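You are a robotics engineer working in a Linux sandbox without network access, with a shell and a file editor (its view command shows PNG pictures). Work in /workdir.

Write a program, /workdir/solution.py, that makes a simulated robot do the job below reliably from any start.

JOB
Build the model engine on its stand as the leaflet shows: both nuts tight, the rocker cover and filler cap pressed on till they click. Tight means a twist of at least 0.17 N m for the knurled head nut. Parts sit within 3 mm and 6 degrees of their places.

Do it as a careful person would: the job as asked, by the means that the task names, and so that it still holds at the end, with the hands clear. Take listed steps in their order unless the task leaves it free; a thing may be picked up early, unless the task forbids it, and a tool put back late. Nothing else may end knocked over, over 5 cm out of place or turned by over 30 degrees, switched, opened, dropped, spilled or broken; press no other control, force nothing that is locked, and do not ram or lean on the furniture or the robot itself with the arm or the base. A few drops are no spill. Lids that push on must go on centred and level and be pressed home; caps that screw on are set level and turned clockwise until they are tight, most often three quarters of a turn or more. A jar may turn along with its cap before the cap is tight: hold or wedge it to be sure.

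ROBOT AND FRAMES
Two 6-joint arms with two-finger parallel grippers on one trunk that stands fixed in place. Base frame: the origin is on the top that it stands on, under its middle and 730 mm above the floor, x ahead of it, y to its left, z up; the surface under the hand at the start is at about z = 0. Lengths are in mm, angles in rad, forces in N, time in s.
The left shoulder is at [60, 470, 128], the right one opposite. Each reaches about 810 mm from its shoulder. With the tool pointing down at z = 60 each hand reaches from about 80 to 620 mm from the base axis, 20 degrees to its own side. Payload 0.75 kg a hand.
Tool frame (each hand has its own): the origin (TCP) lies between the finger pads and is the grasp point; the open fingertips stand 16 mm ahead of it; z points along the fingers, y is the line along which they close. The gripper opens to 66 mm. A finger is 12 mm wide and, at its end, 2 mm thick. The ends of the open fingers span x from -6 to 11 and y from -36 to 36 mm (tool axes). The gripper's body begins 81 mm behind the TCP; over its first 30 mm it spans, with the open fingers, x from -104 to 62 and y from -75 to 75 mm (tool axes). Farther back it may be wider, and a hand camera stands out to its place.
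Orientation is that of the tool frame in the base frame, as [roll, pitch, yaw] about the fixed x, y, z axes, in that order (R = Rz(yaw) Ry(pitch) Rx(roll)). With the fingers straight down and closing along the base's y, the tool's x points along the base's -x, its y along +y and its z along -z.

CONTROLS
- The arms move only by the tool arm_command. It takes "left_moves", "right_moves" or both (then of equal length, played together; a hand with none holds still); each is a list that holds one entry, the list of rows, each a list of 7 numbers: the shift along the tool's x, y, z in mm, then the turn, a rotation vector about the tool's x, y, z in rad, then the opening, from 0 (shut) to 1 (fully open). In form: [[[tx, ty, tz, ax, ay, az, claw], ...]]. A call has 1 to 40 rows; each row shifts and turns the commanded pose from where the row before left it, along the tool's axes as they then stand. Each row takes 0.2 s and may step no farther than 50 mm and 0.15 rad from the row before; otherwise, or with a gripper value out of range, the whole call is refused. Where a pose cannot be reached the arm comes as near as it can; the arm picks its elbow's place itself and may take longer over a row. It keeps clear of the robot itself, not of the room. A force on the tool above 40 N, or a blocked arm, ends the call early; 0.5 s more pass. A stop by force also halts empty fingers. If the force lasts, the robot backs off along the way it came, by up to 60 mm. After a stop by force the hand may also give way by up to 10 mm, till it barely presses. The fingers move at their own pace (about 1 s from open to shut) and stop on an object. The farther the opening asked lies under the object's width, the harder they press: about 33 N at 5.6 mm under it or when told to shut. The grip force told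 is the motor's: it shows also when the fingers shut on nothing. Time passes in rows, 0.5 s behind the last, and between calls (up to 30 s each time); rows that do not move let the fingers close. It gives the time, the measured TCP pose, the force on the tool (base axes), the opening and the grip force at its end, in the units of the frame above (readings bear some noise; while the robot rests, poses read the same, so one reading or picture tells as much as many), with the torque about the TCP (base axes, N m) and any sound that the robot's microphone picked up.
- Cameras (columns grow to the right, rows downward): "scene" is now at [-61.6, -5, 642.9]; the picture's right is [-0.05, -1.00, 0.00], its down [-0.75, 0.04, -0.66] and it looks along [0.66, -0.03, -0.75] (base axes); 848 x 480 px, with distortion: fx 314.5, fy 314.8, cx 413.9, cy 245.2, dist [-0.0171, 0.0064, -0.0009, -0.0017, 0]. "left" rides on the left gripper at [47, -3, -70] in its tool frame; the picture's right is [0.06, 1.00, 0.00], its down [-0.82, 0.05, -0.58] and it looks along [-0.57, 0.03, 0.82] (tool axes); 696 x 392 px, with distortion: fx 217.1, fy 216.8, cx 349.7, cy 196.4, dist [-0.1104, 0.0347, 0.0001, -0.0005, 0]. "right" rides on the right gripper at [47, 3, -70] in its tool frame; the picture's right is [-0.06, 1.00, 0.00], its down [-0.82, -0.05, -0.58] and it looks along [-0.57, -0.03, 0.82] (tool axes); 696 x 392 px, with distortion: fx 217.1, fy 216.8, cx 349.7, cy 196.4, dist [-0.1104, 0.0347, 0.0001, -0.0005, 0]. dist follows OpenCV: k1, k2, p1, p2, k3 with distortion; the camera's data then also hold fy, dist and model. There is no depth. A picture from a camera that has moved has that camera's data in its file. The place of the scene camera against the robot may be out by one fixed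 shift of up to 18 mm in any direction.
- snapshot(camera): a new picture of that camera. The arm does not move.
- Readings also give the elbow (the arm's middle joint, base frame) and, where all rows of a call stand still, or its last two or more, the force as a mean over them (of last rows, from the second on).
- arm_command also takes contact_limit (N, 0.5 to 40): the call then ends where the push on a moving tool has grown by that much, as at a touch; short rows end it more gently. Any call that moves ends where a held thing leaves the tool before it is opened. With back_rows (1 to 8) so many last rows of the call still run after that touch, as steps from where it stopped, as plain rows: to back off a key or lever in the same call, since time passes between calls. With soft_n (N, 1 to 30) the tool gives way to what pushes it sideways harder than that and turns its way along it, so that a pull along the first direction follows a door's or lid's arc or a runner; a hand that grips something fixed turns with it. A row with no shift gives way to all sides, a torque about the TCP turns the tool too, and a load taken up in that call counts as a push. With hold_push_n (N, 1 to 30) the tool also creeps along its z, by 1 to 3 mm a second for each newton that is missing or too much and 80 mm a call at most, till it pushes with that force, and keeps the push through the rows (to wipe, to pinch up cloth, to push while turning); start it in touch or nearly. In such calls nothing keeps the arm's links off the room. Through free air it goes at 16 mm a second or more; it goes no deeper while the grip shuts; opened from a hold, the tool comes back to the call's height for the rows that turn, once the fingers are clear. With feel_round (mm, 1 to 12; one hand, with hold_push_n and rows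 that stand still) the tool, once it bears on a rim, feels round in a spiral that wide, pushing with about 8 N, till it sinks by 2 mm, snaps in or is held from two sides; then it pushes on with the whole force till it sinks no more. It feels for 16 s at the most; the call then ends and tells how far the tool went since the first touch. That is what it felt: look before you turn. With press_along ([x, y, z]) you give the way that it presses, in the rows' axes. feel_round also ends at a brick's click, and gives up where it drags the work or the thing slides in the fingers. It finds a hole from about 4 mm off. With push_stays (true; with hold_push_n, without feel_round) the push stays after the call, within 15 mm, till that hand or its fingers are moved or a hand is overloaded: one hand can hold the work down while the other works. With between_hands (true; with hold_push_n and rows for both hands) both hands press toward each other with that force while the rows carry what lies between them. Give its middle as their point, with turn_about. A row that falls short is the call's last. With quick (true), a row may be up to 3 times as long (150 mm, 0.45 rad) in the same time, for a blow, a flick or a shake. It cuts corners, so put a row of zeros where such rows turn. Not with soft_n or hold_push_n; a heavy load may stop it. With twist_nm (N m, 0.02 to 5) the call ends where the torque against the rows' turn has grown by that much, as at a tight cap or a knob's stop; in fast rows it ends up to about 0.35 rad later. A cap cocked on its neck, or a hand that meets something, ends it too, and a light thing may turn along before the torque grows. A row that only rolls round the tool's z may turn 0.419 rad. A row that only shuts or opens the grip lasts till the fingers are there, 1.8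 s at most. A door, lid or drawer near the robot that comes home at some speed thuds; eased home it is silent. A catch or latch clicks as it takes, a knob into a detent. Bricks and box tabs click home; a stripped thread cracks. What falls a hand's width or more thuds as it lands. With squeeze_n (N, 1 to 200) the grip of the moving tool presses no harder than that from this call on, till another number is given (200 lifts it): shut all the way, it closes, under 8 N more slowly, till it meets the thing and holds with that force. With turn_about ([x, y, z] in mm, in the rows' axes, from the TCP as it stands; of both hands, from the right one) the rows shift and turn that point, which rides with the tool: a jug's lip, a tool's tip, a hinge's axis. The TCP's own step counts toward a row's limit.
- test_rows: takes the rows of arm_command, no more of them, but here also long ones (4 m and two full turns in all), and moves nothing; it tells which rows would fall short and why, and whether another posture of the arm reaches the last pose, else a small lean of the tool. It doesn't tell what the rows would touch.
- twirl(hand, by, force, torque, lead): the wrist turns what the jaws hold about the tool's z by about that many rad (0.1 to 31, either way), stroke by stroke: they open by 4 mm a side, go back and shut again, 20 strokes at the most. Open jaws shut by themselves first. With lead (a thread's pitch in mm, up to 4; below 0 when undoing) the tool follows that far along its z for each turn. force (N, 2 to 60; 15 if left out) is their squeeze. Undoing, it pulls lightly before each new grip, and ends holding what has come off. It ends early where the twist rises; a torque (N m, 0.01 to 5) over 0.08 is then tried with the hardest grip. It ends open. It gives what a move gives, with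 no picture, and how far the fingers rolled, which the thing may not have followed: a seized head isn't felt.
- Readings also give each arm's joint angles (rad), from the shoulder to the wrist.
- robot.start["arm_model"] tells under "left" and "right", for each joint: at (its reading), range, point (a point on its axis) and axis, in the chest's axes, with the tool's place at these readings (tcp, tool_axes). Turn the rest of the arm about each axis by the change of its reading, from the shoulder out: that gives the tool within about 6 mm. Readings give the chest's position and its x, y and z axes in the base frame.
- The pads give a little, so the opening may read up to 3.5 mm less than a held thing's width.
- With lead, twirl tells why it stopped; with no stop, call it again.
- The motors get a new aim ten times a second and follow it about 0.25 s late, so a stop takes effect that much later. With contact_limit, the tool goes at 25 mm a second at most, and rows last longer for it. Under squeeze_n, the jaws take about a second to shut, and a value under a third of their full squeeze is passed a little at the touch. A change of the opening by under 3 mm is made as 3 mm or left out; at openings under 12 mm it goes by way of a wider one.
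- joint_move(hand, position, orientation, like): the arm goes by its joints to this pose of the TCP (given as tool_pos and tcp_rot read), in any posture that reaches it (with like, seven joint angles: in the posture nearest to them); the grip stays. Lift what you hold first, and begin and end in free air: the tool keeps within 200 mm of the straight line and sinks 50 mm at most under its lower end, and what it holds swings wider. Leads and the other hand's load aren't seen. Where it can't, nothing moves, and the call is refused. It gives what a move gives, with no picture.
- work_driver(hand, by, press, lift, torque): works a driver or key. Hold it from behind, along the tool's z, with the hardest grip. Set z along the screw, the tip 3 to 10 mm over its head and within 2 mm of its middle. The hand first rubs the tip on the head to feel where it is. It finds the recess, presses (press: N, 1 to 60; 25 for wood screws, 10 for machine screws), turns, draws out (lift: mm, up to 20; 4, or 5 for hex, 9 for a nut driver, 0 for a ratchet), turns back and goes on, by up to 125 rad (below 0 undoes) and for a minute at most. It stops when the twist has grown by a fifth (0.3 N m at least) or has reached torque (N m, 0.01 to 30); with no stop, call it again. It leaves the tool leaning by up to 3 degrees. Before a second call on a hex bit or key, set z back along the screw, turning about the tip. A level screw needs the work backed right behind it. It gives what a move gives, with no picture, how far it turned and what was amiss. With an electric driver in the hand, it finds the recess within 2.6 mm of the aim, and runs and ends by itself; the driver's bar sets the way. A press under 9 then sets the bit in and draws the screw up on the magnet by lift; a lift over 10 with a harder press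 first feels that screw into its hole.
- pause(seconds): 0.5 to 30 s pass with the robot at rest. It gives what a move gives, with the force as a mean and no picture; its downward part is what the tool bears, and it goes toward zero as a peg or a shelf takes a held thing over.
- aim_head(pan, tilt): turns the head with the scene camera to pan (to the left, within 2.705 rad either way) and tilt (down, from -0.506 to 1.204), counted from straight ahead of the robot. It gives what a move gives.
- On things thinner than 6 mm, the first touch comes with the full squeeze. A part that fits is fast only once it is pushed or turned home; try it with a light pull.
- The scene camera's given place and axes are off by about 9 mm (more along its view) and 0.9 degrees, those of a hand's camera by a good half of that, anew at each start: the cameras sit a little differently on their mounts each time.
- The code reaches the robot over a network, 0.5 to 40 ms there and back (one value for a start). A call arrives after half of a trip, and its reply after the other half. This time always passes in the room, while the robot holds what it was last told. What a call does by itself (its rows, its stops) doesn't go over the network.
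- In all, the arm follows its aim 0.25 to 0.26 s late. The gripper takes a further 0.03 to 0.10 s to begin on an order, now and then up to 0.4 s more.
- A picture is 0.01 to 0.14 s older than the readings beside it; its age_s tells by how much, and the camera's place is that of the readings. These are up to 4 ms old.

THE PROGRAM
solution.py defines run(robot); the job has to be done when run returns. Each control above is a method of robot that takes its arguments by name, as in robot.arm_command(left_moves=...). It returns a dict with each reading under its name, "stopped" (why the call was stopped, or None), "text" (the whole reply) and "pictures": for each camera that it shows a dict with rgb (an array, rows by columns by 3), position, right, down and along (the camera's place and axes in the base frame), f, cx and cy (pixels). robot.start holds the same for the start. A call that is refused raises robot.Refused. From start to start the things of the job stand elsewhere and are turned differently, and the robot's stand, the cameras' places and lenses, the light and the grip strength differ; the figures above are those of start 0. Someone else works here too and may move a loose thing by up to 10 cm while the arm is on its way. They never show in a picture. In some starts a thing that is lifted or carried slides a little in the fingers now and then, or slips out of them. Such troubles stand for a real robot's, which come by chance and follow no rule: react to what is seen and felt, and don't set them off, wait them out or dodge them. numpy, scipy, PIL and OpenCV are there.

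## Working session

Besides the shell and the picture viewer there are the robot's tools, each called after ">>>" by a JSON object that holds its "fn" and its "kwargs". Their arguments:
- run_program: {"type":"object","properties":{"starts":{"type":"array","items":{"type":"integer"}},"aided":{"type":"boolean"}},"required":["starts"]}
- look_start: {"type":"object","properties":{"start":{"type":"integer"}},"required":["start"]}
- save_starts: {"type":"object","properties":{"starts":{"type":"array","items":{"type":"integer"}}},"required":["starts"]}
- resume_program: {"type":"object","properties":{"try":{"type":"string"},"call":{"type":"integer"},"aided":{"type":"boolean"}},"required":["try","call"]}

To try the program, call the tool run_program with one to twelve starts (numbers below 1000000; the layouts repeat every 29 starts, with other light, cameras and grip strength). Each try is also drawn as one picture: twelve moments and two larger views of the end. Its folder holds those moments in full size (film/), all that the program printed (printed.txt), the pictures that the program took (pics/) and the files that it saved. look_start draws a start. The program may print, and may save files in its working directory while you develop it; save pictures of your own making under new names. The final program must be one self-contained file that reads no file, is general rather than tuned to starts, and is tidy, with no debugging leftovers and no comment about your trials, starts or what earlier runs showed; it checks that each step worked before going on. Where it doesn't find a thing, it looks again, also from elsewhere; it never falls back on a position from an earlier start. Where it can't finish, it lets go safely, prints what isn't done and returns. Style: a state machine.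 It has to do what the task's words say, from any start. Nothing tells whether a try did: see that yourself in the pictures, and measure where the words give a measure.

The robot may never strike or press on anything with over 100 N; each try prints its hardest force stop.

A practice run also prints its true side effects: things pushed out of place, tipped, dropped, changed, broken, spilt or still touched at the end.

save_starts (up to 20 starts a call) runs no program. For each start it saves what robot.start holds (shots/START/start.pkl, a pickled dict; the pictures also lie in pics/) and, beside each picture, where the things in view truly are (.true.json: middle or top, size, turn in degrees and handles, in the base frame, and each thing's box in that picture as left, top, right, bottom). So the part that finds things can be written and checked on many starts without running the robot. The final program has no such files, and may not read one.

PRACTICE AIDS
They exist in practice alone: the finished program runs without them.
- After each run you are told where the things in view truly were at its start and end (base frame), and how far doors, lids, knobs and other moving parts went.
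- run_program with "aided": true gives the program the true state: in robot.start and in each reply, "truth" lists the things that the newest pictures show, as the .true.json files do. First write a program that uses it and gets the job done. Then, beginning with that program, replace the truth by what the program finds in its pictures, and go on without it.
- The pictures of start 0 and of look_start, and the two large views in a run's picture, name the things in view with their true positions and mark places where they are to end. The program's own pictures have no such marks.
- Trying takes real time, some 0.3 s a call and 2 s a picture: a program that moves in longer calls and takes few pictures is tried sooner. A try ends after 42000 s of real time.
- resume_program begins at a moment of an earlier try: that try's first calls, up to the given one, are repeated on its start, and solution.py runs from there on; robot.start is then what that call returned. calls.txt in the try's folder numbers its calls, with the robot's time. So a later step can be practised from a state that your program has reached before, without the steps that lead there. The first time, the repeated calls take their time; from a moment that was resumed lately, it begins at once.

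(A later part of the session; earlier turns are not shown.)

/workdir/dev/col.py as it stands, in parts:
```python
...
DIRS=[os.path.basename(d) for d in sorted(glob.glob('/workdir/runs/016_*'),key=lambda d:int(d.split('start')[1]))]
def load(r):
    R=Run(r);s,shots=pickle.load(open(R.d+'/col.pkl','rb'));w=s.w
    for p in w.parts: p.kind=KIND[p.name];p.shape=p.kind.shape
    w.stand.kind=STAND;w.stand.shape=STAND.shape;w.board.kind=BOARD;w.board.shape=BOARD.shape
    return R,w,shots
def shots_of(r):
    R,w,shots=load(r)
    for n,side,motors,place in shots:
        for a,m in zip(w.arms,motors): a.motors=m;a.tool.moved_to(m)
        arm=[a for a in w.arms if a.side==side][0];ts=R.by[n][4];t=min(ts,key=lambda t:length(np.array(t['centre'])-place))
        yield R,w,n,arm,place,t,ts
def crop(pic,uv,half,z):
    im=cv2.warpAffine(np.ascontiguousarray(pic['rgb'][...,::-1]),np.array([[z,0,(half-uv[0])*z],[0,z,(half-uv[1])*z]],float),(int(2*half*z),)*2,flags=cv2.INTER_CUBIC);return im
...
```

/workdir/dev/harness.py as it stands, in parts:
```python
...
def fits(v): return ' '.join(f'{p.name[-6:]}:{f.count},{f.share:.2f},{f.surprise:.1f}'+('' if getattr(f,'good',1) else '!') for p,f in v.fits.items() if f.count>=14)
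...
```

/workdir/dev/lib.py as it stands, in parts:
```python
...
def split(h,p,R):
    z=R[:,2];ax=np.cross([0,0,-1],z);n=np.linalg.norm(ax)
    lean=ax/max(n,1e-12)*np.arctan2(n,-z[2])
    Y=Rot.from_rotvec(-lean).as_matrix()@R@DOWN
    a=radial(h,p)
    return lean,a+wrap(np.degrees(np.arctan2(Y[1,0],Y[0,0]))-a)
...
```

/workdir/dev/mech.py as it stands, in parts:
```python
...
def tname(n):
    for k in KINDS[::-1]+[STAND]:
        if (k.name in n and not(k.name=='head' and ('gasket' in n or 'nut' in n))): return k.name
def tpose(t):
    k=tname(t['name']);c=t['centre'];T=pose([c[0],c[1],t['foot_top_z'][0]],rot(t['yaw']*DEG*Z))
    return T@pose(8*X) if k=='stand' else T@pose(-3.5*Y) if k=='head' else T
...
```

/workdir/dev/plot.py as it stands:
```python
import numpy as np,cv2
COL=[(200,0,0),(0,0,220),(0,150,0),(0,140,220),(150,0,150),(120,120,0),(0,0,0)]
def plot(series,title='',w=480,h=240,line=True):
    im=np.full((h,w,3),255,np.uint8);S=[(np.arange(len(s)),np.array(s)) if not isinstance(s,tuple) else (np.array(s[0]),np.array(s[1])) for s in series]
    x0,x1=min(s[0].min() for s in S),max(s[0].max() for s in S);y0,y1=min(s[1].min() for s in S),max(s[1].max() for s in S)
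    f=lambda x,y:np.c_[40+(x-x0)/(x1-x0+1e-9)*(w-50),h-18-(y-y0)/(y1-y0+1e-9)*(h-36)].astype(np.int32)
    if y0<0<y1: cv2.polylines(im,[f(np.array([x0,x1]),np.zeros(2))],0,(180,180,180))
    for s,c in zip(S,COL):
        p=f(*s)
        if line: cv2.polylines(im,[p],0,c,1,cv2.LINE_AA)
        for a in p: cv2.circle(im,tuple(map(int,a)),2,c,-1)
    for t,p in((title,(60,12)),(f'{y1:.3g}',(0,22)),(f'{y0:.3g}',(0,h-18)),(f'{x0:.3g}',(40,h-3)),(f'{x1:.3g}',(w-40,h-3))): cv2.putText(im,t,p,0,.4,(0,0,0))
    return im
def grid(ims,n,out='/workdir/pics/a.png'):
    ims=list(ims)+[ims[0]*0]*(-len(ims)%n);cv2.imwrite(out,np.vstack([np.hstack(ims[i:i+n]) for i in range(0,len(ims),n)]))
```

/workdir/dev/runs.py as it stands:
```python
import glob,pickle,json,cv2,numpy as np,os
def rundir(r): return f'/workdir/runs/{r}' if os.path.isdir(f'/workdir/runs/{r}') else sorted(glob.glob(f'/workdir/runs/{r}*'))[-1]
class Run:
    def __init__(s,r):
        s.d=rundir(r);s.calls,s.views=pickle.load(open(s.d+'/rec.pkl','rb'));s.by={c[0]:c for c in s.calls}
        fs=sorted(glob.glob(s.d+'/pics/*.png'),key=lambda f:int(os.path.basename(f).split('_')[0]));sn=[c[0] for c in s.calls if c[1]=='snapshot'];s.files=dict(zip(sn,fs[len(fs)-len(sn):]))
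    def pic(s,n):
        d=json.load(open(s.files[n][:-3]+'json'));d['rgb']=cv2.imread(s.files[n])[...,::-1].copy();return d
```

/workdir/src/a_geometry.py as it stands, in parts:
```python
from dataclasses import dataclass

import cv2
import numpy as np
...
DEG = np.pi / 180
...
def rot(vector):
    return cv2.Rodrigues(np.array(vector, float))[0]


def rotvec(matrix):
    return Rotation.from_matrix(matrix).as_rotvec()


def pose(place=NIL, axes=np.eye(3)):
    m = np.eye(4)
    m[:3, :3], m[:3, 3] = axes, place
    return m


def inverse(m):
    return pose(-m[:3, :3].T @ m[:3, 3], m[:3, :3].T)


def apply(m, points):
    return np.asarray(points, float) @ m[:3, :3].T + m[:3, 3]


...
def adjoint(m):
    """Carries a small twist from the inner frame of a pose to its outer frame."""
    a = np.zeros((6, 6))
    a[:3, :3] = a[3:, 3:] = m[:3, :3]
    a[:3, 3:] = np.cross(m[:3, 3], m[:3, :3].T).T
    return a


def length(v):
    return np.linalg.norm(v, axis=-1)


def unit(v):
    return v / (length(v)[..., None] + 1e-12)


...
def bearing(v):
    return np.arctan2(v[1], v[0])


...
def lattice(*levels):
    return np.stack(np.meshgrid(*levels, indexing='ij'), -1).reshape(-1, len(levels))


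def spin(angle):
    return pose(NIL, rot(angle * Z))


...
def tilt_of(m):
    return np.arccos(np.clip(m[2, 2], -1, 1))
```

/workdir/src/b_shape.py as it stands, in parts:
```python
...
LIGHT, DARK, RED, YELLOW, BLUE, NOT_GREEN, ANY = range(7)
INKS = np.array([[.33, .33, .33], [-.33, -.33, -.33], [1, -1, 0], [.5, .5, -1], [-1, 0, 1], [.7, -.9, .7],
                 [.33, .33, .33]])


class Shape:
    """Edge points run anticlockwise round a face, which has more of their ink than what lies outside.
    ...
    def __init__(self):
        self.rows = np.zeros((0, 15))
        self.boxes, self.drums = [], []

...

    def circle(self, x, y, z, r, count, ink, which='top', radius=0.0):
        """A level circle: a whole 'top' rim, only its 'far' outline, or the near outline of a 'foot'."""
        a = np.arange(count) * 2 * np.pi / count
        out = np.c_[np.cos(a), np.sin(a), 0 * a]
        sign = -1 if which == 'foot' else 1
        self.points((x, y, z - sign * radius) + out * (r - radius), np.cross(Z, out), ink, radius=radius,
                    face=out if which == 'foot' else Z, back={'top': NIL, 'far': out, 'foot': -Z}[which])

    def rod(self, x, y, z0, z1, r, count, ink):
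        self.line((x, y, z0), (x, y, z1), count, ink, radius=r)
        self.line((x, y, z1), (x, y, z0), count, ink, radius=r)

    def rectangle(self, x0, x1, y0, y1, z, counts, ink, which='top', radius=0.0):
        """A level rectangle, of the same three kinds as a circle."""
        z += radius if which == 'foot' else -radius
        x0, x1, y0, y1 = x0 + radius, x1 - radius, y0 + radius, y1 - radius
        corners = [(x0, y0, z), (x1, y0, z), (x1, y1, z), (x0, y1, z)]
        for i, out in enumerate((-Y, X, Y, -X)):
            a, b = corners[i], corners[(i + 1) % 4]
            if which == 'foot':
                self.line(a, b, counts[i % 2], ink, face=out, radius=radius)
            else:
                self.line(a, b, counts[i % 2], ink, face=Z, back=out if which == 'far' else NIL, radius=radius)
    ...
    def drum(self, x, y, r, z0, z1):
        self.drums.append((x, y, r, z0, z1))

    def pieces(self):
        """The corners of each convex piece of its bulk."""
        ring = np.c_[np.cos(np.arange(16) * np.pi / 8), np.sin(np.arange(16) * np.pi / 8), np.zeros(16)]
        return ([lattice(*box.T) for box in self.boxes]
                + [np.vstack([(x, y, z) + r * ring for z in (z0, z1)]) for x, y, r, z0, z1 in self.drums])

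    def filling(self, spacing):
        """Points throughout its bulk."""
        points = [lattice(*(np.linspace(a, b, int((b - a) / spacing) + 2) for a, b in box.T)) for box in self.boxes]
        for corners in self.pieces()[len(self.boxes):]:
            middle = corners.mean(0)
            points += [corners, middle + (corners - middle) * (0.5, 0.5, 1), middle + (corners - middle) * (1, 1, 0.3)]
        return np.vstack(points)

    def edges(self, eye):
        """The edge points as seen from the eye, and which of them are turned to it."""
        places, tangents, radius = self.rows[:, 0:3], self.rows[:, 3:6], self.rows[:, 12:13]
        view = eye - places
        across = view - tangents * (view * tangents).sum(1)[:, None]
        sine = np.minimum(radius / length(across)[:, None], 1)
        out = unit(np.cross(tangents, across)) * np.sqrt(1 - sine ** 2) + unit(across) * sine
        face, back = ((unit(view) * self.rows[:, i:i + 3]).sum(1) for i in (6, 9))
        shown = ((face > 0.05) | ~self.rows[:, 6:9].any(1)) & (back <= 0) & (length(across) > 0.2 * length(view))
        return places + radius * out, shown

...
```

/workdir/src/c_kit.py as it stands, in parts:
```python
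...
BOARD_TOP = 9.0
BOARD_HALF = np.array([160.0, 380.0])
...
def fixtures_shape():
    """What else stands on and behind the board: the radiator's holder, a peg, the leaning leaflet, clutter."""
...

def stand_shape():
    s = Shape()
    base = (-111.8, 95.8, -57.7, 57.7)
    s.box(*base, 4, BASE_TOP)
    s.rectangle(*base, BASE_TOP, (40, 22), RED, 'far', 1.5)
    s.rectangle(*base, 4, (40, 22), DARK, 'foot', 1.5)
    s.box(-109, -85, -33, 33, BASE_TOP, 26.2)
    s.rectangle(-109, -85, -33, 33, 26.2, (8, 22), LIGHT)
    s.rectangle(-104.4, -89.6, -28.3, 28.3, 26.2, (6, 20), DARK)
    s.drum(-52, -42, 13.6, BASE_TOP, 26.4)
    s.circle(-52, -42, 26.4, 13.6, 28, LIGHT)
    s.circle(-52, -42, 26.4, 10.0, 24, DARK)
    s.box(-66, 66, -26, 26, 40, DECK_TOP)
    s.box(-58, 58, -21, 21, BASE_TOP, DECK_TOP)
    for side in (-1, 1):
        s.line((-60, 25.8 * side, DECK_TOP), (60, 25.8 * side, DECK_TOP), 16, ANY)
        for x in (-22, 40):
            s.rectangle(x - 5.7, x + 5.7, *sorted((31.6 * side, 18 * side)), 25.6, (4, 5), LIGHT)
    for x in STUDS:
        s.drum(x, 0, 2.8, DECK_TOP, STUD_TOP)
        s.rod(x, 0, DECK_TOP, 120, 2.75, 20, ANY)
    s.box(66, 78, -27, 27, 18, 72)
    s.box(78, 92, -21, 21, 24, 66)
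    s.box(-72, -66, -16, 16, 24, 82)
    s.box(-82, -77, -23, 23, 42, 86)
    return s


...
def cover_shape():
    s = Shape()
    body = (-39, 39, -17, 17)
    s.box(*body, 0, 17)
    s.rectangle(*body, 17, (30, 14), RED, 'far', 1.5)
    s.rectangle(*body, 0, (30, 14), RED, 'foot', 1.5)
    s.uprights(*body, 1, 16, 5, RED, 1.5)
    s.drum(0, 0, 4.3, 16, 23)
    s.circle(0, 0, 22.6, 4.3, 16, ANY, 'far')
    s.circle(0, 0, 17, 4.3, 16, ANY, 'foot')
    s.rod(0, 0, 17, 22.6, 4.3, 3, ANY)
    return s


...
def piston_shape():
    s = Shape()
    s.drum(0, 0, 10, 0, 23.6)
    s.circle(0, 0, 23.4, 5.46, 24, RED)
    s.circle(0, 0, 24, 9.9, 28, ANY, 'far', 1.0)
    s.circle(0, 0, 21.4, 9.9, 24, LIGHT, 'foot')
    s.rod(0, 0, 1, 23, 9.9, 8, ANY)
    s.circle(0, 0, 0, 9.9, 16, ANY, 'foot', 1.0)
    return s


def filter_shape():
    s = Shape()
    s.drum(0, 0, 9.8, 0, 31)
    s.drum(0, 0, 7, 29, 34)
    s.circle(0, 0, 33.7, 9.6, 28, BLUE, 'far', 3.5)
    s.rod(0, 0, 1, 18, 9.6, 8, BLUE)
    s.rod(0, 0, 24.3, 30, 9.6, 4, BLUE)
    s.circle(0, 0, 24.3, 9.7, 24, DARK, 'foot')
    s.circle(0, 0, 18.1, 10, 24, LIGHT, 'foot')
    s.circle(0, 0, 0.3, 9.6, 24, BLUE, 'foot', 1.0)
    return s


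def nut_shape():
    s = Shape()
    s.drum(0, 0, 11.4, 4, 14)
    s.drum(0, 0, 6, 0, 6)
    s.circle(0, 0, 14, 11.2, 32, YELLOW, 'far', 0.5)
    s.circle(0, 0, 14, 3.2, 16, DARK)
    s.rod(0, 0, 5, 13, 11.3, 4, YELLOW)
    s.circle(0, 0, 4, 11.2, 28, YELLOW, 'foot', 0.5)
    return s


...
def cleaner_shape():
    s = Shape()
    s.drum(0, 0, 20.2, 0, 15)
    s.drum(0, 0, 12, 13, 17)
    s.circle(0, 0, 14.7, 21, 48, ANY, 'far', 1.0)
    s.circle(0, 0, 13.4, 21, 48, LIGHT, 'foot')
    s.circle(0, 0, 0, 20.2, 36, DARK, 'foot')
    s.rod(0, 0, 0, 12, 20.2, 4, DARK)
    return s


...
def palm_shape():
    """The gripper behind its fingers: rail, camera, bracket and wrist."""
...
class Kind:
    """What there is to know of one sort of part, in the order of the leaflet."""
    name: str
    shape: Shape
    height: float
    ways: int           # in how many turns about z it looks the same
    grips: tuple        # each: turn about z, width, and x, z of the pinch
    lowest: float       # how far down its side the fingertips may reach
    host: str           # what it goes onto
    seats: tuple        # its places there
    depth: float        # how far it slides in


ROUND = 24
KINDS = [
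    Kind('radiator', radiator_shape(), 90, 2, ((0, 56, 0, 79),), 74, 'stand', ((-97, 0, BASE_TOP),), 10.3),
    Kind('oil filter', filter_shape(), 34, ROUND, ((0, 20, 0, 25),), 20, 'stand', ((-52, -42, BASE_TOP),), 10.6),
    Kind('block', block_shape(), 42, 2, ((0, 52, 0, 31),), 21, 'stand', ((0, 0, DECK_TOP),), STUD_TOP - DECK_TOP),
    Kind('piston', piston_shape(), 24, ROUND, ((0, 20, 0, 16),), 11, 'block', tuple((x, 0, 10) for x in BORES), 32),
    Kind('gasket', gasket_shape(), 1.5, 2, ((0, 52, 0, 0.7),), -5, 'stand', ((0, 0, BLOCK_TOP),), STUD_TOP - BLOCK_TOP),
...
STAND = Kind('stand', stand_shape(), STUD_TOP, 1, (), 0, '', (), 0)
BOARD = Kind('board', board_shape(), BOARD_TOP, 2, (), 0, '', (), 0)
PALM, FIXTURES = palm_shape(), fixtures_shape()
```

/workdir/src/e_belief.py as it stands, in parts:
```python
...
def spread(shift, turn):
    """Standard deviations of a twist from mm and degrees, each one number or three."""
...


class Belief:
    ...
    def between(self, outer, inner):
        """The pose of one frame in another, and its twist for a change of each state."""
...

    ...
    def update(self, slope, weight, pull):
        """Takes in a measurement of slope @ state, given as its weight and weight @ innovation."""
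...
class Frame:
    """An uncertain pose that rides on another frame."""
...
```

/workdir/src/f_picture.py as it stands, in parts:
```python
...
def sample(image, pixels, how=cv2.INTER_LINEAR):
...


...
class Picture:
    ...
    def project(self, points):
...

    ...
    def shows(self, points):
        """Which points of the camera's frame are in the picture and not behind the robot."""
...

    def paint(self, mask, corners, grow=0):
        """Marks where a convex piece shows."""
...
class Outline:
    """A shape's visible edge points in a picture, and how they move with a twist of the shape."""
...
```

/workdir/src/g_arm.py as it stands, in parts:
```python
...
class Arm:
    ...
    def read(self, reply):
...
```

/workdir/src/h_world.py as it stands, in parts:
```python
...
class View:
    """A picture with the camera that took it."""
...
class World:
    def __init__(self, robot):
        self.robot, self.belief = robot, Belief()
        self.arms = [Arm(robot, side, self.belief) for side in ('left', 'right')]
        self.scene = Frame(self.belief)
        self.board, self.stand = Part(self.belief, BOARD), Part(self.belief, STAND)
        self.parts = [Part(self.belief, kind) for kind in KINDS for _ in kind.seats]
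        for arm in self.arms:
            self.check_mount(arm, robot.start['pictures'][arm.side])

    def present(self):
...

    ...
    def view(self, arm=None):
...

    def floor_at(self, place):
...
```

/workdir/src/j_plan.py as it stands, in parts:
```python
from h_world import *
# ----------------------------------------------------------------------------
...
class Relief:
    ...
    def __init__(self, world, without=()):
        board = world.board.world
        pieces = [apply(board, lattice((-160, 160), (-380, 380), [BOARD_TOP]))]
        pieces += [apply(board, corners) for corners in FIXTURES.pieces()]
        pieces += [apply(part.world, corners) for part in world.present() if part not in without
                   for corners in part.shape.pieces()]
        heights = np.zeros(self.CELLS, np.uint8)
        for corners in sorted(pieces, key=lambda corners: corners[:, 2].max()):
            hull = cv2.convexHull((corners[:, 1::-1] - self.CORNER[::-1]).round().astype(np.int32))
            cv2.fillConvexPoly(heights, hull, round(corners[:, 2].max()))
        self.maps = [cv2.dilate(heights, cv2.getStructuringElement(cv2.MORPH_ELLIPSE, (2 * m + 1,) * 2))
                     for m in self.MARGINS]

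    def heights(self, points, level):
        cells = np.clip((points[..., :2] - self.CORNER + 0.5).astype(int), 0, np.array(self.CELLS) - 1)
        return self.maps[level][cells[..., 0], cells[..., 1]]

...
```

View /workdir/pics/a.png

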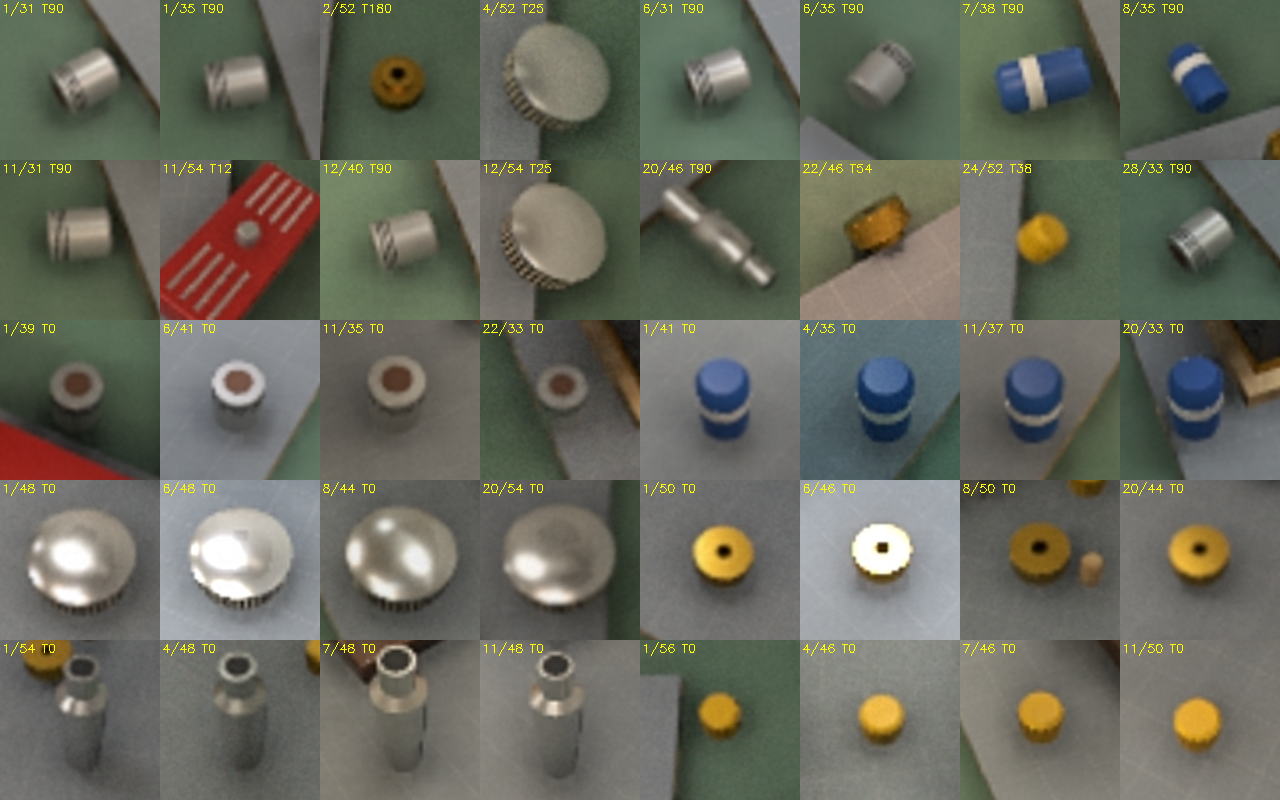

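```bash
cd /workdir && cat > dev/t_z.py <<'E'
from col import *
ims=[]
for r in ['016_start2','016_start22','016_start20','016_start11','016_start12']:
    for R,w,n,arm,place,t,ts in shots_of(r):
        if t['tilt']>20:
            d=R.pic(n);uv=Picture(d).project(apply(inverse(arm.camera.world),t['centre']));big='stack' in t['name'] or 'clean' in t['name'];ims.append(cv2.rotate(crop(d,uv,40 if big else 25,5 if big else 8),cv2.ROTATE_180));print(r,n,t['name'],t['size'],t['foot_top_z'])
grid([cv2.resize(i,(300,300),interpolation=cv2.INTER_AREA) for i in ims[:6]+ims[-2:]],4)
# tints
from collections import defaultdict
C=defaultdict(list);P={'block':[(25,20,42),(-25,-20,42)],'gasket':[(25,20,1.5),(-25,-20,1.5)],'rocker cover':[(0,12,17),(0,-12,17)],'stand':[(20,48,16),(20,-48,16)],'head':[(45,15,20)],'radiator':[(0,15,86)],'piston':[(0,0,24)],'oil filter':[(0,0,34)],'nut':[(7,0,14)],'filler cap':[(0,0,14)],'air cleaner':[(0,0,17)]}
for r in DIRS:
    for R,w,n,arm,place,t,ts in shots_of(r):
        pic=Picture(R.pic(n));into=inverse(arm.camera.world);pts=apply(into@w.board.world,lattice(np.arange(-150,151,10),np.arange(-370,371,10),[9]));pts=pts[pic.shows(pts)]
        white=np.median(sample(pic.rgb,pic.project(pts)[None])[0],0)
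        for t in ts:
            k=tname(t['name'])
            if k in P and t['tilt']<3:
                v=View(w,arm.camera,R.pic(n)) if 0 else None
                pts=apply(into@tpose(t),P[k]);uv=pic.project(pts)
                for u in uv[pic.shows(pts)&(uv[:,1]<170)]: c=sample(pic.rgb,u[None,None])[0,0]/white;C[k].append(np.r_[c/c.sum(),c.mean()])
np.set_printoptions(precision=2)
for k,v in C.items(): print(k,len(v),np.median(v,0),np.percentile(v,10,0),np.percentile(v,90,0))
E
OMP_NUM_THREADS=1 python3 dev/t_z.py
```

```text
016_start2 52 knurled head nut [23.0, 23.0, 14.0] [0.0, 14.0]
016_start2 54 knurled head nut [23.0, 23.0, 14.0] [0.0, 14.0]
016_start22 46 knurled head nut [23.0, 23.0, 14.0] [-6.0, 27.0]
016_start22 48 knurled head nut [23.0, 23.0, 14.0] [-6.0, 27.0]
016_start20 46 model exhaust stack [18.0, 18.0, 60.0] [-3.0, 21.0]
016_start20 48 model exhaust stack [18.0, 18.0, 60.0] [-3.0, 21.0]
016_start11 31 model piston [20.0, 20.0, 24.0] [-4.0, 24.0]
016_start11 33 model piston [20.0, 20.0, 24.0] [-4.0, 24.0]
016_start12 40 model piston [20.0, 20.0, 24.0] [-3.0, 22.0]
016_start12 42 model piston [20.0, 20.0, 24.0] [-3.0, 22.0]
016_start12 54 model air cleaner [42.0, 42.0, 18.0] [-3.0, 35.0]
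016_start12 56 model air cleaner [42.0, 42.0, 18.0] [-3.0, 35.0]
gasket 16 [0.5  0.3  0.19 1.22] [0.43 0.29 0.15 0.8 ] [0.56 0.34 0.24 1.87]
oil filter 13 [0.18 0.3  0.52 1.21] [0.14 0.26 0.45 0.8 ] [0.24 0.31 0.61 2.84]
block 9 [0.48 0.25 0.27 1.2 ] [0.38 0.21 0.23 1.  ] [0.56 0.29 0.33 1.55]
rocker cover 44 [0.58 0.21 0.22 1.11] [0.45 0.18 0.18 0.73] [0.63 0.27 0.29 2.27]
nut 45 [0.47 0.39 0.14 1.31] [0.39 0.38 0.11 0.89] [0.5  0.42 0.19 3.09]
head 5 [0.34 0.33 0.33 1.46] [0.33 0.33 0.32 1.32] [0.34 0.34 0.33 1.52]
piston 27 [0.4  0.32 0.29 0.98] [0.32 0.31 0.25 0.66] [0.44 0.34 0.34 2.03]
stand 10 [0.33 0.34 0.32 0.76] [0.29 0.32 0.28 0.46] [0.39 0.35 0.36 1.02]
air cleaner 9 [0.32 0.34 0.34 2.07] [0.3  0.33 0.32 1.  ] [0.34 0.35 0.35 2.75]
radiator 6 [0.41 0.4  0.17 1.  ] [0.36 0.37 0.13 0.64] [0.46 0.44 0.25 1.58]
filler cap 18 [0.47 0.41 0.12 2.15] [0.43 0.39 0.08 1.36] [0.5  0.44 0.16 3.  ]
```

View /workdir/pics/a.png

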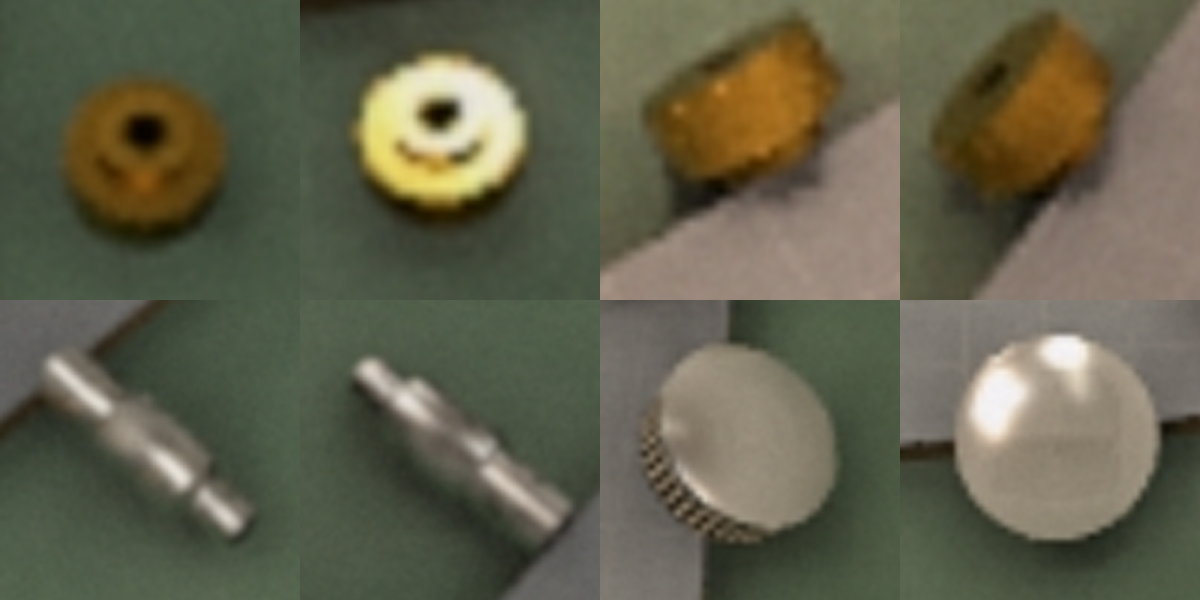

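```bash
cd /workdir && python3 - <<'E'
p='src/b_shape.py';s=open(p).read()
s=s.replace('''                 [.33, .33, .33]])
''','''                 [.33, .33, .33]])
GREY, SCARLET, COPPER, BROWN, BRASS, NAVY = np.array(
    [[0, 0, 0], [24, -12, -12], [17, -3, -14], [8, -2, -6], [14, 7, -21], [-16, -3, 19]]) / 100
''')
s=s.replace('''        self.rows = np.zeros((0, 15))
''','''        self.rows, self.paints = np.zeros((0, 15)), np.zeros((0, 9))
''')
a=s.index("    def circle");b=s.index("    def rod")
s=s[:a]+'''    def circle(self, x, y, z, r, count, ink, which='top', radius=0.0):
        """A level circle: on a 'top' or 'under' face, the outline of a 'far' rim or a 'foot', or a 'band' round it."""
        out, sign = ring(count), 1 if which in ('top', 'far') else -1
        places, tangents = (x, y, z - sign * radius) + out * (r - radius), np.cross(Z, out)
        if which in ('top', 'under'):
            self.points(places, sign * tangents, ink, sign * Z)
        elif which == 'band':
            self.points(places, tangents, ink, out)
        else:
            self.points(places, sign * tangents, ink, sign * Z, out, radius)
            if which == 'foot' or ink != LIGHT:
                self.points(places, -sign * tangents, ink, out, sign * Z, radius)

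    def patch(self, places, normals, tint):
        """Points of its surface that have a tint."""
        self.paints = np.vstack([self.paints, np.hstack(np.broadcast_arrays(places, normals, tint))])

    def sleeve(self, heights, r, tint):
        for z in heights:
            self.patch(z * Z + r * ring(12), ring(12), tint)

'''.replace('''            if which == 'foot' or ink != LIGHT:
    ''','')+s[b:]
s=s.replace('''        ring = np.c_[np.cos(np.arange(16) * np.pi / 8), np.sin(np.arange(16) * np.pi / 8), np.zeros(16)]
''','').replace("r * ring for z","r * ring(16) for z")
s=s.replace("& (back <= 0) &","& (back <= 0.05) &")
open(p,'w').write(s)
p='src/a_geometry.py';s=open(p).read()
s=s.replace('''def spin(''','''def ring(count):
    angles = np.arange(count) * 2 * np.pi / count
    return np.c_[np.cos(angles), np.sin(angles), np.zeros(count)]


def spin(''')
open(p,'w').write(s)
p='src/c_kit.py';s=open(p).read()
def add(fn,text):
    global s
    i=s.index("    return s",s.index(f"def {fn}_shape"));s=s[:i]+text+s[i:]
add('block',"    s.patch(lattice((-50, -25, 0, 25, 50), (-19, 19), [42]), Z, SCARLET)\n    for side in (-1, 1):\n        s.patch(lattice((-50, -25, 0, 25, 50), [26 * side], (8, 34)), side * Y, SCARLET)\n")
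add('gasket',"    s.patch(lattice((-50, -25, 0, 25, 50), (-19, 19), [1.5]), Z, COPPER)\n")
add('head',"    s.patch(lattice((-45, 0, 45), (-19, 19), [20]), Z, GREY)\n    s.patch((0, 44, 28) + 7 * ring(6), Z, BRASS)\n")
add('cover',"    s.patch(lattice((-36, -8, 8, 36), (-14, 14), [17]), Z, SCARLET)\n")
add('radiator',"    s.patch(lattice([0], (-22, -11, 11, 22), [86.5]), Z, BRASS)\n")
add('piston',"    s.circle(0, 0, 16.5, 9.9, 24, DARK, 'band')\n    s.patch(24 * Z + 2.5 * ring(8), Z, BROWN)\n    s.sleeve((5, 12), 10, GREY)\n")
add('filter',"    s.patch(34 * Z + 3 * ring(4), Z, NAVY)\n    s.sleeve((4, 13, 28), 9.7, NAVY)\n")
add('nut',"    s.circle(0, 0, 0, 3.2, 16, DARK, 'under')\n    s.circle(0, 0, 0, 6.5, 16, ANY, 'band')\n    s.patch(14 * Z + 8 * ring(6), Z, BRASS)\n    s.patch(4 * Z + 9 * ring(6), -Z, BRASS)\n    s.sleeve([9], 11.3, BRASS)\n")
add('cap',"    s.patch(14 * Z + np.vstack([0 * ring(4), 4 * ring(4)]), Z, BRASS)\n    s.sleeve([7], 8.3, BRASS)\n")
add('stack',"    s.sleeve((8, 28, 38, 55), 5.5, GREY)\n")
add('cleaner',"    s.patch(16 * Z + 15 * ring(10), Z, GREY)\n    s.sleeve([6], 20, GREY)\n")
s=s.replace("21.4, 9.9, 24, LIGHT, 'foot'","21.4, 9.9, 24, LIGHT, 'band'").replace("24.3, 9.7, 24, DARK, 'foot'","24.3, 9.7, 24, DARK, 'band'").replace("18.1, 10, 24, LIGHT, 'foot'","18.1, 10, 24, LIGHT, 'band'").replace("13.4, 21, 48, LIGHT, 'foot'","13.4, 21, 48, LIGHT, 'band'").replace("17, 4.3, 16, ANY, 'foot'","17, 4.3, 16, ANY, 'band'")
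s=s.replace("    s.drum(0, 0, 6, 0, 6)","    s.drum(0, 0, 6.5, 0, 6)")
s=s.replace('''def stand_shape():''','''def robot_shape():
    """The feet of the arms and of the camera's mast, in the base frame."""
    s = Shape()
    for y in (-465, 470):
        s.drum(40, y, 122, 0, 25)
        s.drum(50, y, 75, 0, 170)
    s.drum(0, 0, 55, 0, 30)
    s.drum(-5, 0, 42, 0, 250)
    return s


def stand_shape():''').replace("PALM, FIXTURES = palm_shape(), fixtures_shape()","PALM, FIXTURES, ROBOT = palm_shape(), fixtures_shape(), robot_shape()")
open(p,'w').write(s)
p='src/j_plan.py';s=open(p).read()
s=s.replace("from h_world import *","from i_finding import *").replace("for corners in FIXTURES.pieces()]","for corners in FIXTURES.pieces()] + ROBOT.pieces()")
open(p,'w').write(s)
E
cat > src/i_finding.py <<'E'
from h_world import *
# ----------------------------------------------------------------------------
# Finding the board and the parts without knowing where they are
# ----------------------------------------------------------------------------

GASKET_RISERS = 9.0
BOARD_GRID = lattice(np.arange(-150, 151, 10), np.arange(-370, 371, 10), [BOARD_TOP])


def on_level(view, pixels, height):
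    """Where the rays through some pixels meet a level plane."""
    eye = view.camera.world
    rays = view.picture.rays(np.asarray(pixels, float)) @ eye[:3, :3].T
    return eye[:3, 3] + rays * ((height - eye[2, 3]) / np.minimum(rays[:, 2], -0.01))[:, None]


def find_board(view):
    """The board is the grey rectangle that has the green table all round it."""
    picture, board = view.picture, view.world.board
    into = inverse(view.camera.world)
    xs, ys = np.arange(60, 680, 4), np.arange(-600, 560, 4)
    colour = sample(picture.rgb, picture.project(apply(into, lattice(xs, ys, [BOARD_TOP]))).reshape(len(xs), -1, 2))
    green = colour @ np.float32([-0.5, 1, -0.5]) / (colour.sum(2) + 20)
    green = np.clip(green, *np.percentile(green, (25, 75)))
    best = []
    for turn in np.arange(-12, 13) * DEG:
        cells = apply(spin(-turn), lattice(np.arange(-220, 221, 4), np.arange(-420, 421, 4), [0]))
        outside = (np.abs(cells[:, :2]) - BOARD_HALF).max(1).reshape(111, -1)
        pattern = np.sign(outside) * (np.abs(outside) < 22)
        pattern -= np.abs(pattern) * pattern.sum() / np.abs(pattern).sum()
        _, score, _, (j, i) = cv2.minMaxLoc(cv2.matchTemplate(green.astype('f4'), pattern.astype('f4'), cv2.TM_CCORR))
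        best.append((score, turn, xs[i] + 220, ys[j] + 420))
    _, turn, x, y = max(best)
    return enter(view, board, pose((x, y, 0)) @ spin(turn), spread((40, 40, 0.1), (0.01, 0.01, 3)))


def enter(view, part, seen, sigma):
    """Puts a part into the belief at the pose where a picture shows it."""
    world = view.world
    part.put(GROUND, seen, sigma)
    relative, slope = world.belief.between(view.camera, part)
    doubt = np.diag(np.minimum(np.hypot(sigma, spread(1, 1)), spread(4, 8)) ** 2)
    if view.camera is world.scene:
        doubt = doubt + adjoint(inverse(relative)) @ world.belief.doubt(GROUND, view.camera) @ adjoint(inverse(relative)).T
    fit = view.fits[part] = Fit(view.picture, part.shape, relative, doubt, relative, view.others(part), (5, 4, 3, 2, 1.5))
    part.found = bool(fit.share > 0.3)
    if part.found:
        world.belief.update(slope, fit.weight, fit.pull)
    return part.found


@dataclass
class Sighting:
    merit: float
    kind: Kind
    world: np.ndarray
    sigma: np.ndarray


class Finder:
    """Explains what stands out in a picture, and belongs to no known part, as missing parts."""

    def __init__(self, view, reach):
        self.view, self.world, self.picture = view, view.world, view.picture
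        picture, board = self.picture, self.world.board.world
        self.into = inverse(view.camera.world)
        grid = apply(self.into @ board, BOARD_GRID)
        grid = grid[picture.shows(grid)]
        if len(grid) > 150:
            self.world.whites[view.camera] = np.median(sample(picture.rgb, picture.project(grid)[None])[0], 0) + 1
        self.white = self.world.whites.get(view.camera, np.full(3, 100.0))
        self.scale = picture.focal[0] / (1.15 * view.camera.world[2, 3])
        soft = (16 * np.sqrt(cv2.GaussianBlur(picture.rgb, (0, 0), 0.8))).clip(0, 255).astype(np.uint8)
        change = soft.astype(np.float32) - cv2.medianBlur(soft, 2 * round(35 * self.scale) + 1)
        shade = change.mean(2)
        self.contrast = np.hypot(shade, 2.5 * length(change - shade[..., None]))
        coarse = lattice(np.arange(2, picture.size[1], 4), np.arange(2, picture.size[0], 4))[:, ::-1]
        ground = on_level(view, coarse, 15)
        near = ((np.abs(apply(inverse(board), ground)[:, :2] + (25, 0)) < BOARD_HALF + (85, 110)).all(1)
                & (length(ground - view.camera.world[:3, 3]) < reach))
        near = cv2.resize(near.reshape(picture.size[1] // 4, -1).astype(np.uint8), picture.size)
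        self.known = picture.blocked | (1 - near)
        for corners in [apply(board, corners) for corners in FIXTURES.pieces()[:-1]] + ROBOT.pieces():
            picture.paint(self.known, apply(self.into, corners), 2)
        for edge in np.split(BOARD.shape.rows[:, :3], np.flatnonzero(np.diff(BOARD.shape.rows[:, 14])) + 1):
            for first in range(0, len(edge), 5):
                strip = edge[max(first - 1, 0):first + 5]
                picture.paint(self.known, apply(self.into @ board, np.vstack([strip, strip * (1, 1, 0)])), 2)
        for part in self.world.present():
            self.explain(part.shape, part.world)

    def explain(self, shape, world):
        for corners in shape.pieces():
            self.picture.paint(self.known, apply(self.into @ world, corners), round(2 + 3 * self.scale))

    def spots(self, size):
        """Pixels round which about so many mm stand out unexplained, the clearest first."""
        odd = np.clip(self.contrast / 10 - 1.2, 0, 1) * (self.known == 0)
        odd, spots = cv2.GaussianBlur(odd, (0, 0), 0.3 * size * self.scale), []
        while len(spots) < 40 and odd.max() > 0.15:
            spots.append(cv2.minMaxLoc(odd)[3])
            cv2.circle(odd, spots[-1], round(size * self.scale), 0, -1)
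        return spots

    def attitudes(self, kind, place):
        """The ways in which a part may rest near a place: axes, how firmly they are known, and how likely."""
        level, loose = spread((20, 20, 0.4), (0.2, 0.2, 8)), spread((20, 20, 3), (8, 8, 8))
        headings = [0] if kind.ways == ROUND else np.arange(0, 360 / kind.ways, 7.5) * DEG
        ways = [(rot(heading * Z), level, 1.0) for heading in headings]
        if kind.ways == ROUND:
            lying = spread((1.5, 20, 20), (12, 2, 0.1))
            ways += [(rot(heading * DEG * Z) @ rot(90 * DEG * Y), lying, 0.95) for heading in range(0, 360, 20)]
            ways += [(rot(np.pi * Y), level, 0.9)]
        out, beyond = self.world.edge_near(place)
        if abs(beyond) < kind.size + 8 and kind.height < 20 and kind.name != 'gasket':
            tilts = (12, 26, 40, 54) if kind.ways == ROUND else (8, 18)
            ways += [(rot(tilt * DEG * np.cross(Z, out)) @ rot((bearing(out) + heading) * Z), loose, 0.93)
                     for tilt in tilts for heading in headings]
        return ways

    def rested(self, kind, axes, pixel):
        """The pose with these axes that rests on the board or the table, with its middle at a pixel."""
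        bulk = (kind.shape.corners - kind.height / 2 * Z) @ axes.T
        height = BOARD_TOP / 2 - bulk[:, 2].min()
        for _ in range(2):
            middle = on_level(self.view, pixel, height)[0]
            slanted = 0.03 < abs(axes[2, 2]) < 0.998
            height = (self.world.floor_at(middle + bulk * slanted) - bulk[:, 2]).max()
            height += {'gasket': GASKET_RISERS - 0.5, 'stand': 4}.get(kind.name, 0)
        return pose(on_level(self.view, pixel, height)[0], axes) @ pose(-kind.height / 2 * Z)

    def tint_match(self, kind, relative):
        """How well the colours at a pose are those of a kind, from 0 to 1."""
        paints = kind.shape.paints
        points = apply(relative, paints[:, :3])
        shown = ((unit(points) * (paints[:, 3:6] @ relative[:3, :3].T)).sum(1) < -0.25) & self.picture.shows(points)
        if not shown.any():
            return 0.7
        colour = sample(self.picture.rgb, self.picture.project(points[shown])[None])[0] / self.white + 0.01
        chroma, tint = colour / colour.sum(1)[:, None] - 1 / 3, paints[shown, 6:]
        alike = np.exp(-(length(unit(chroma) - unit(tint)) / 0.5) ** 2)
        alike *= np.clip(length(chroma) / (0.35 * length(tint) + 1e-9), 0, 1)
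        alike = np.where(tint.any(1), alike, np.exp(-(length(chroma) / 0.08) ** 2))
        return np.maximum(alike, 0.7 * ((colour * self.white).min(1) > 200)).mean()

    def sight(self, kinds, pixel, size):
        """The best explanations of what shows round a pixel."""
        others, trials, sightings = self.view.others(None), [], []
        step = max(2.0, 2 * self.scale)
        shifts = lattice(*[np.arange(-1, 1.01, step / (size * self.scale)) * size * self.scale] * 2)
        shifts = shifts[length(shifts) <= 1.05 * size * self.scale]
        for kind in kinds:
            for axes, sigma, odds in self.attitudes(kind, on_level(self.view, pixel, 15)[0]):
                outline = Outline(self.picture, kind.shape, self.into @ self.rested(kind, axes, pixel), ())
                if len(outline.points) >= 30:
                    pick = np.unique(np.linspace(0, len(outline.points) - 1, 60).astype(int))
                    scores = outline.scores(outline.pixels[pick] + shifts[:, None], pick, round(step / 2))
                    trials.append((scores.max() * odds, kind, axes, sigma, odds, pixel + shifts[scores.argmax()]))
        trials.sort(key=lambda trial: -trial[0])
        for kind in kinds:
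            for score, _, axes, sigma, odds, middle in [trial for trial in trials if trial[1] is kind][:4]:
                if score < max(0.6 * trials[0][0], 0.15):
                    break
                guess = self.into @ self.rested(kind, axes, middle)
                doubt = np.diag(np.minimum(np.hypot(sigma, spread(2, 0.7)), spread(5, 10)) ** 2)
                fit = Fit(self.picture, kind.shape, guess, doubt, guess, others, (4, 3, 3, 2, 1.5))
                if fit.share:
                    whole = fit.count / max(len(Outline(self.picture, kind.shape, fit.relative, ()).points), fit.count)
                    merit = fit.share * odds * np.sqrt(self.tint_match(kind, fit.relative) * whole)
                    middle = self.picture.project(apply(fit.relative, kind.height / 2 * Z))
                    turn = rotvec(axes.T @ (self.view.camera.world @ fit.relative)[:3, :3]) * (sigma[3:] > 3 * DEG)
                    sightings.append(Sighting(merit, kind, self.rested(kind, axes @ rot(turn), middle), sigma))
                    sightings[-1].info = (score, fit.share, self.tint_match(kind, fit.relative), whole)
        return sorted(sightings, key=lambda sighting: -sighting.merit)
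E
python3 - <<'E'
p='/workdir/src/h_world.py';s=open(p).read()
s=s.replace("        self.scene = Frame(self.belief)\n","        self.scene, self.whites = Frame(self.belief), {}\n")
s+='''
    def edge_near(self, place):
        """The way out over the board's nearest edge, and how far beyond it a place lies."""
        local = apply(inverse(self.board.world), place)[:2]
        beyond = np.abs(local) - BOARD_HALF
        return self.board.world[:3, beyond.argmax()] * np.sign(local[beyond.argmax()]), beyond.max()
'''
open(p,'w').write(s)
p='/workdir/src/b_shape.py';s=open(p).read()
s=s.replace('''    def filling(''','''    @cached_property
    def corners(self):
        return np.vstack(self.pieces())

    def filling(''')
open(p,'w').write(s)
p='/workdir/src/a_geometry.py';s=open(p).read()
s=s.replace("import dataclass\n","import dataclass\nfrom functools import cached_property\n")
open(p,'w').write(s)
p='/workdir/src/c_kit.py';s=open(p).read()
s=s.replace('''    depth: float        # how far it slides in
''','''    depth: float        # how far it slides in

    @property
    def size(self):
        return length(self.shape.corners[:, :2]).max()
''')
open(p,'w').write(s)
p='/workdir/dev/col.py';s=open(p).read()
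s=s.replace("w.stand.kind=STAND;","w.whites={};w.stand.kind=STAND;")
open(p,'w').write(s)
E
cat > dev/t_small.py <<'E'
from col import *
np.set_printoptions(precision=2)
SM=[k for k in KINDS if k.ways==ROUND or k.name=='rocker cover'];N=0;t0=time.time();M={};F=[]
for r in [d for d in DIRS if len(sys.argv)<2 or d[9:] in sys.argv[1:]]:
    for R,w,n,arm,place,t,ts in shots_of(r):
        for p in w.parts:
            if p.kind in SM: p.found=False
        v=View(w,arm.camera,R.pic(n));f=Finder(v,240);spots=f.spots(20);k=tname(t['name']);allS=[]
        for sp in spots:
            S=f.sight(SM,np.array(sp,float),18);allS+=S
        c=lambda s:apply(s.world,s.kind.height/2*Z)
        near=sorted([s for s in allS if length(c(s)-t['centre'])<35],key=lambda s:-s.merit)
        ok=lambda s,t=t:s.kind.name==tname(t['name']) and abs(tilt_of(s.world)/DEG-t['tilt'])<12 and length(c(s)-t['centre'])<8
        d=lambda s:f"{s.kind.name[-6:]} T{tilt_of(s.world)/DEG:.0f} b{bearing(s.world[:3,2])/DEG:.0f} m{s.merit:.2f} {np.array(s.info)} e{length(c(s)-t['centre']):.1f}"
        good=[s for s in near if ok(s)];bad=[s for s in near if not ok(s) or (good and s.world[:3,2]@good[0].world[:3,2]<0)]
        if good: M.setdefault(k,[]).append(good[0].merit)
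        for s in allS:
            if s.merit>.35 and all(length(c(s)-u['centre'])>45 for u in ts): print('   ghost',r[9:],n,d(s))
        if not good or t['tilt']>3 or good[0].merit<.45 or (bad and bad[0].merit>good[0].merit-.08): print(r[9:],n,k[-6:],'T',t['tilt'],len(spots),'| ok',d(good[0]) if good else None,'| other',d(bad[0]) if bad else None,'' if good and near[0] is good[0] else '<<<<')
print(time.time()-t0,{k:np.percentile(v,(0,20,50)) for k,v in M.items()})
E
OMP_NUM_THREADS=1 python3 dev/t_small.py
```

```text
Still running in the background as job /tmp/bash_jobs.1000/ad5e81839c28 (pid 3701).
```

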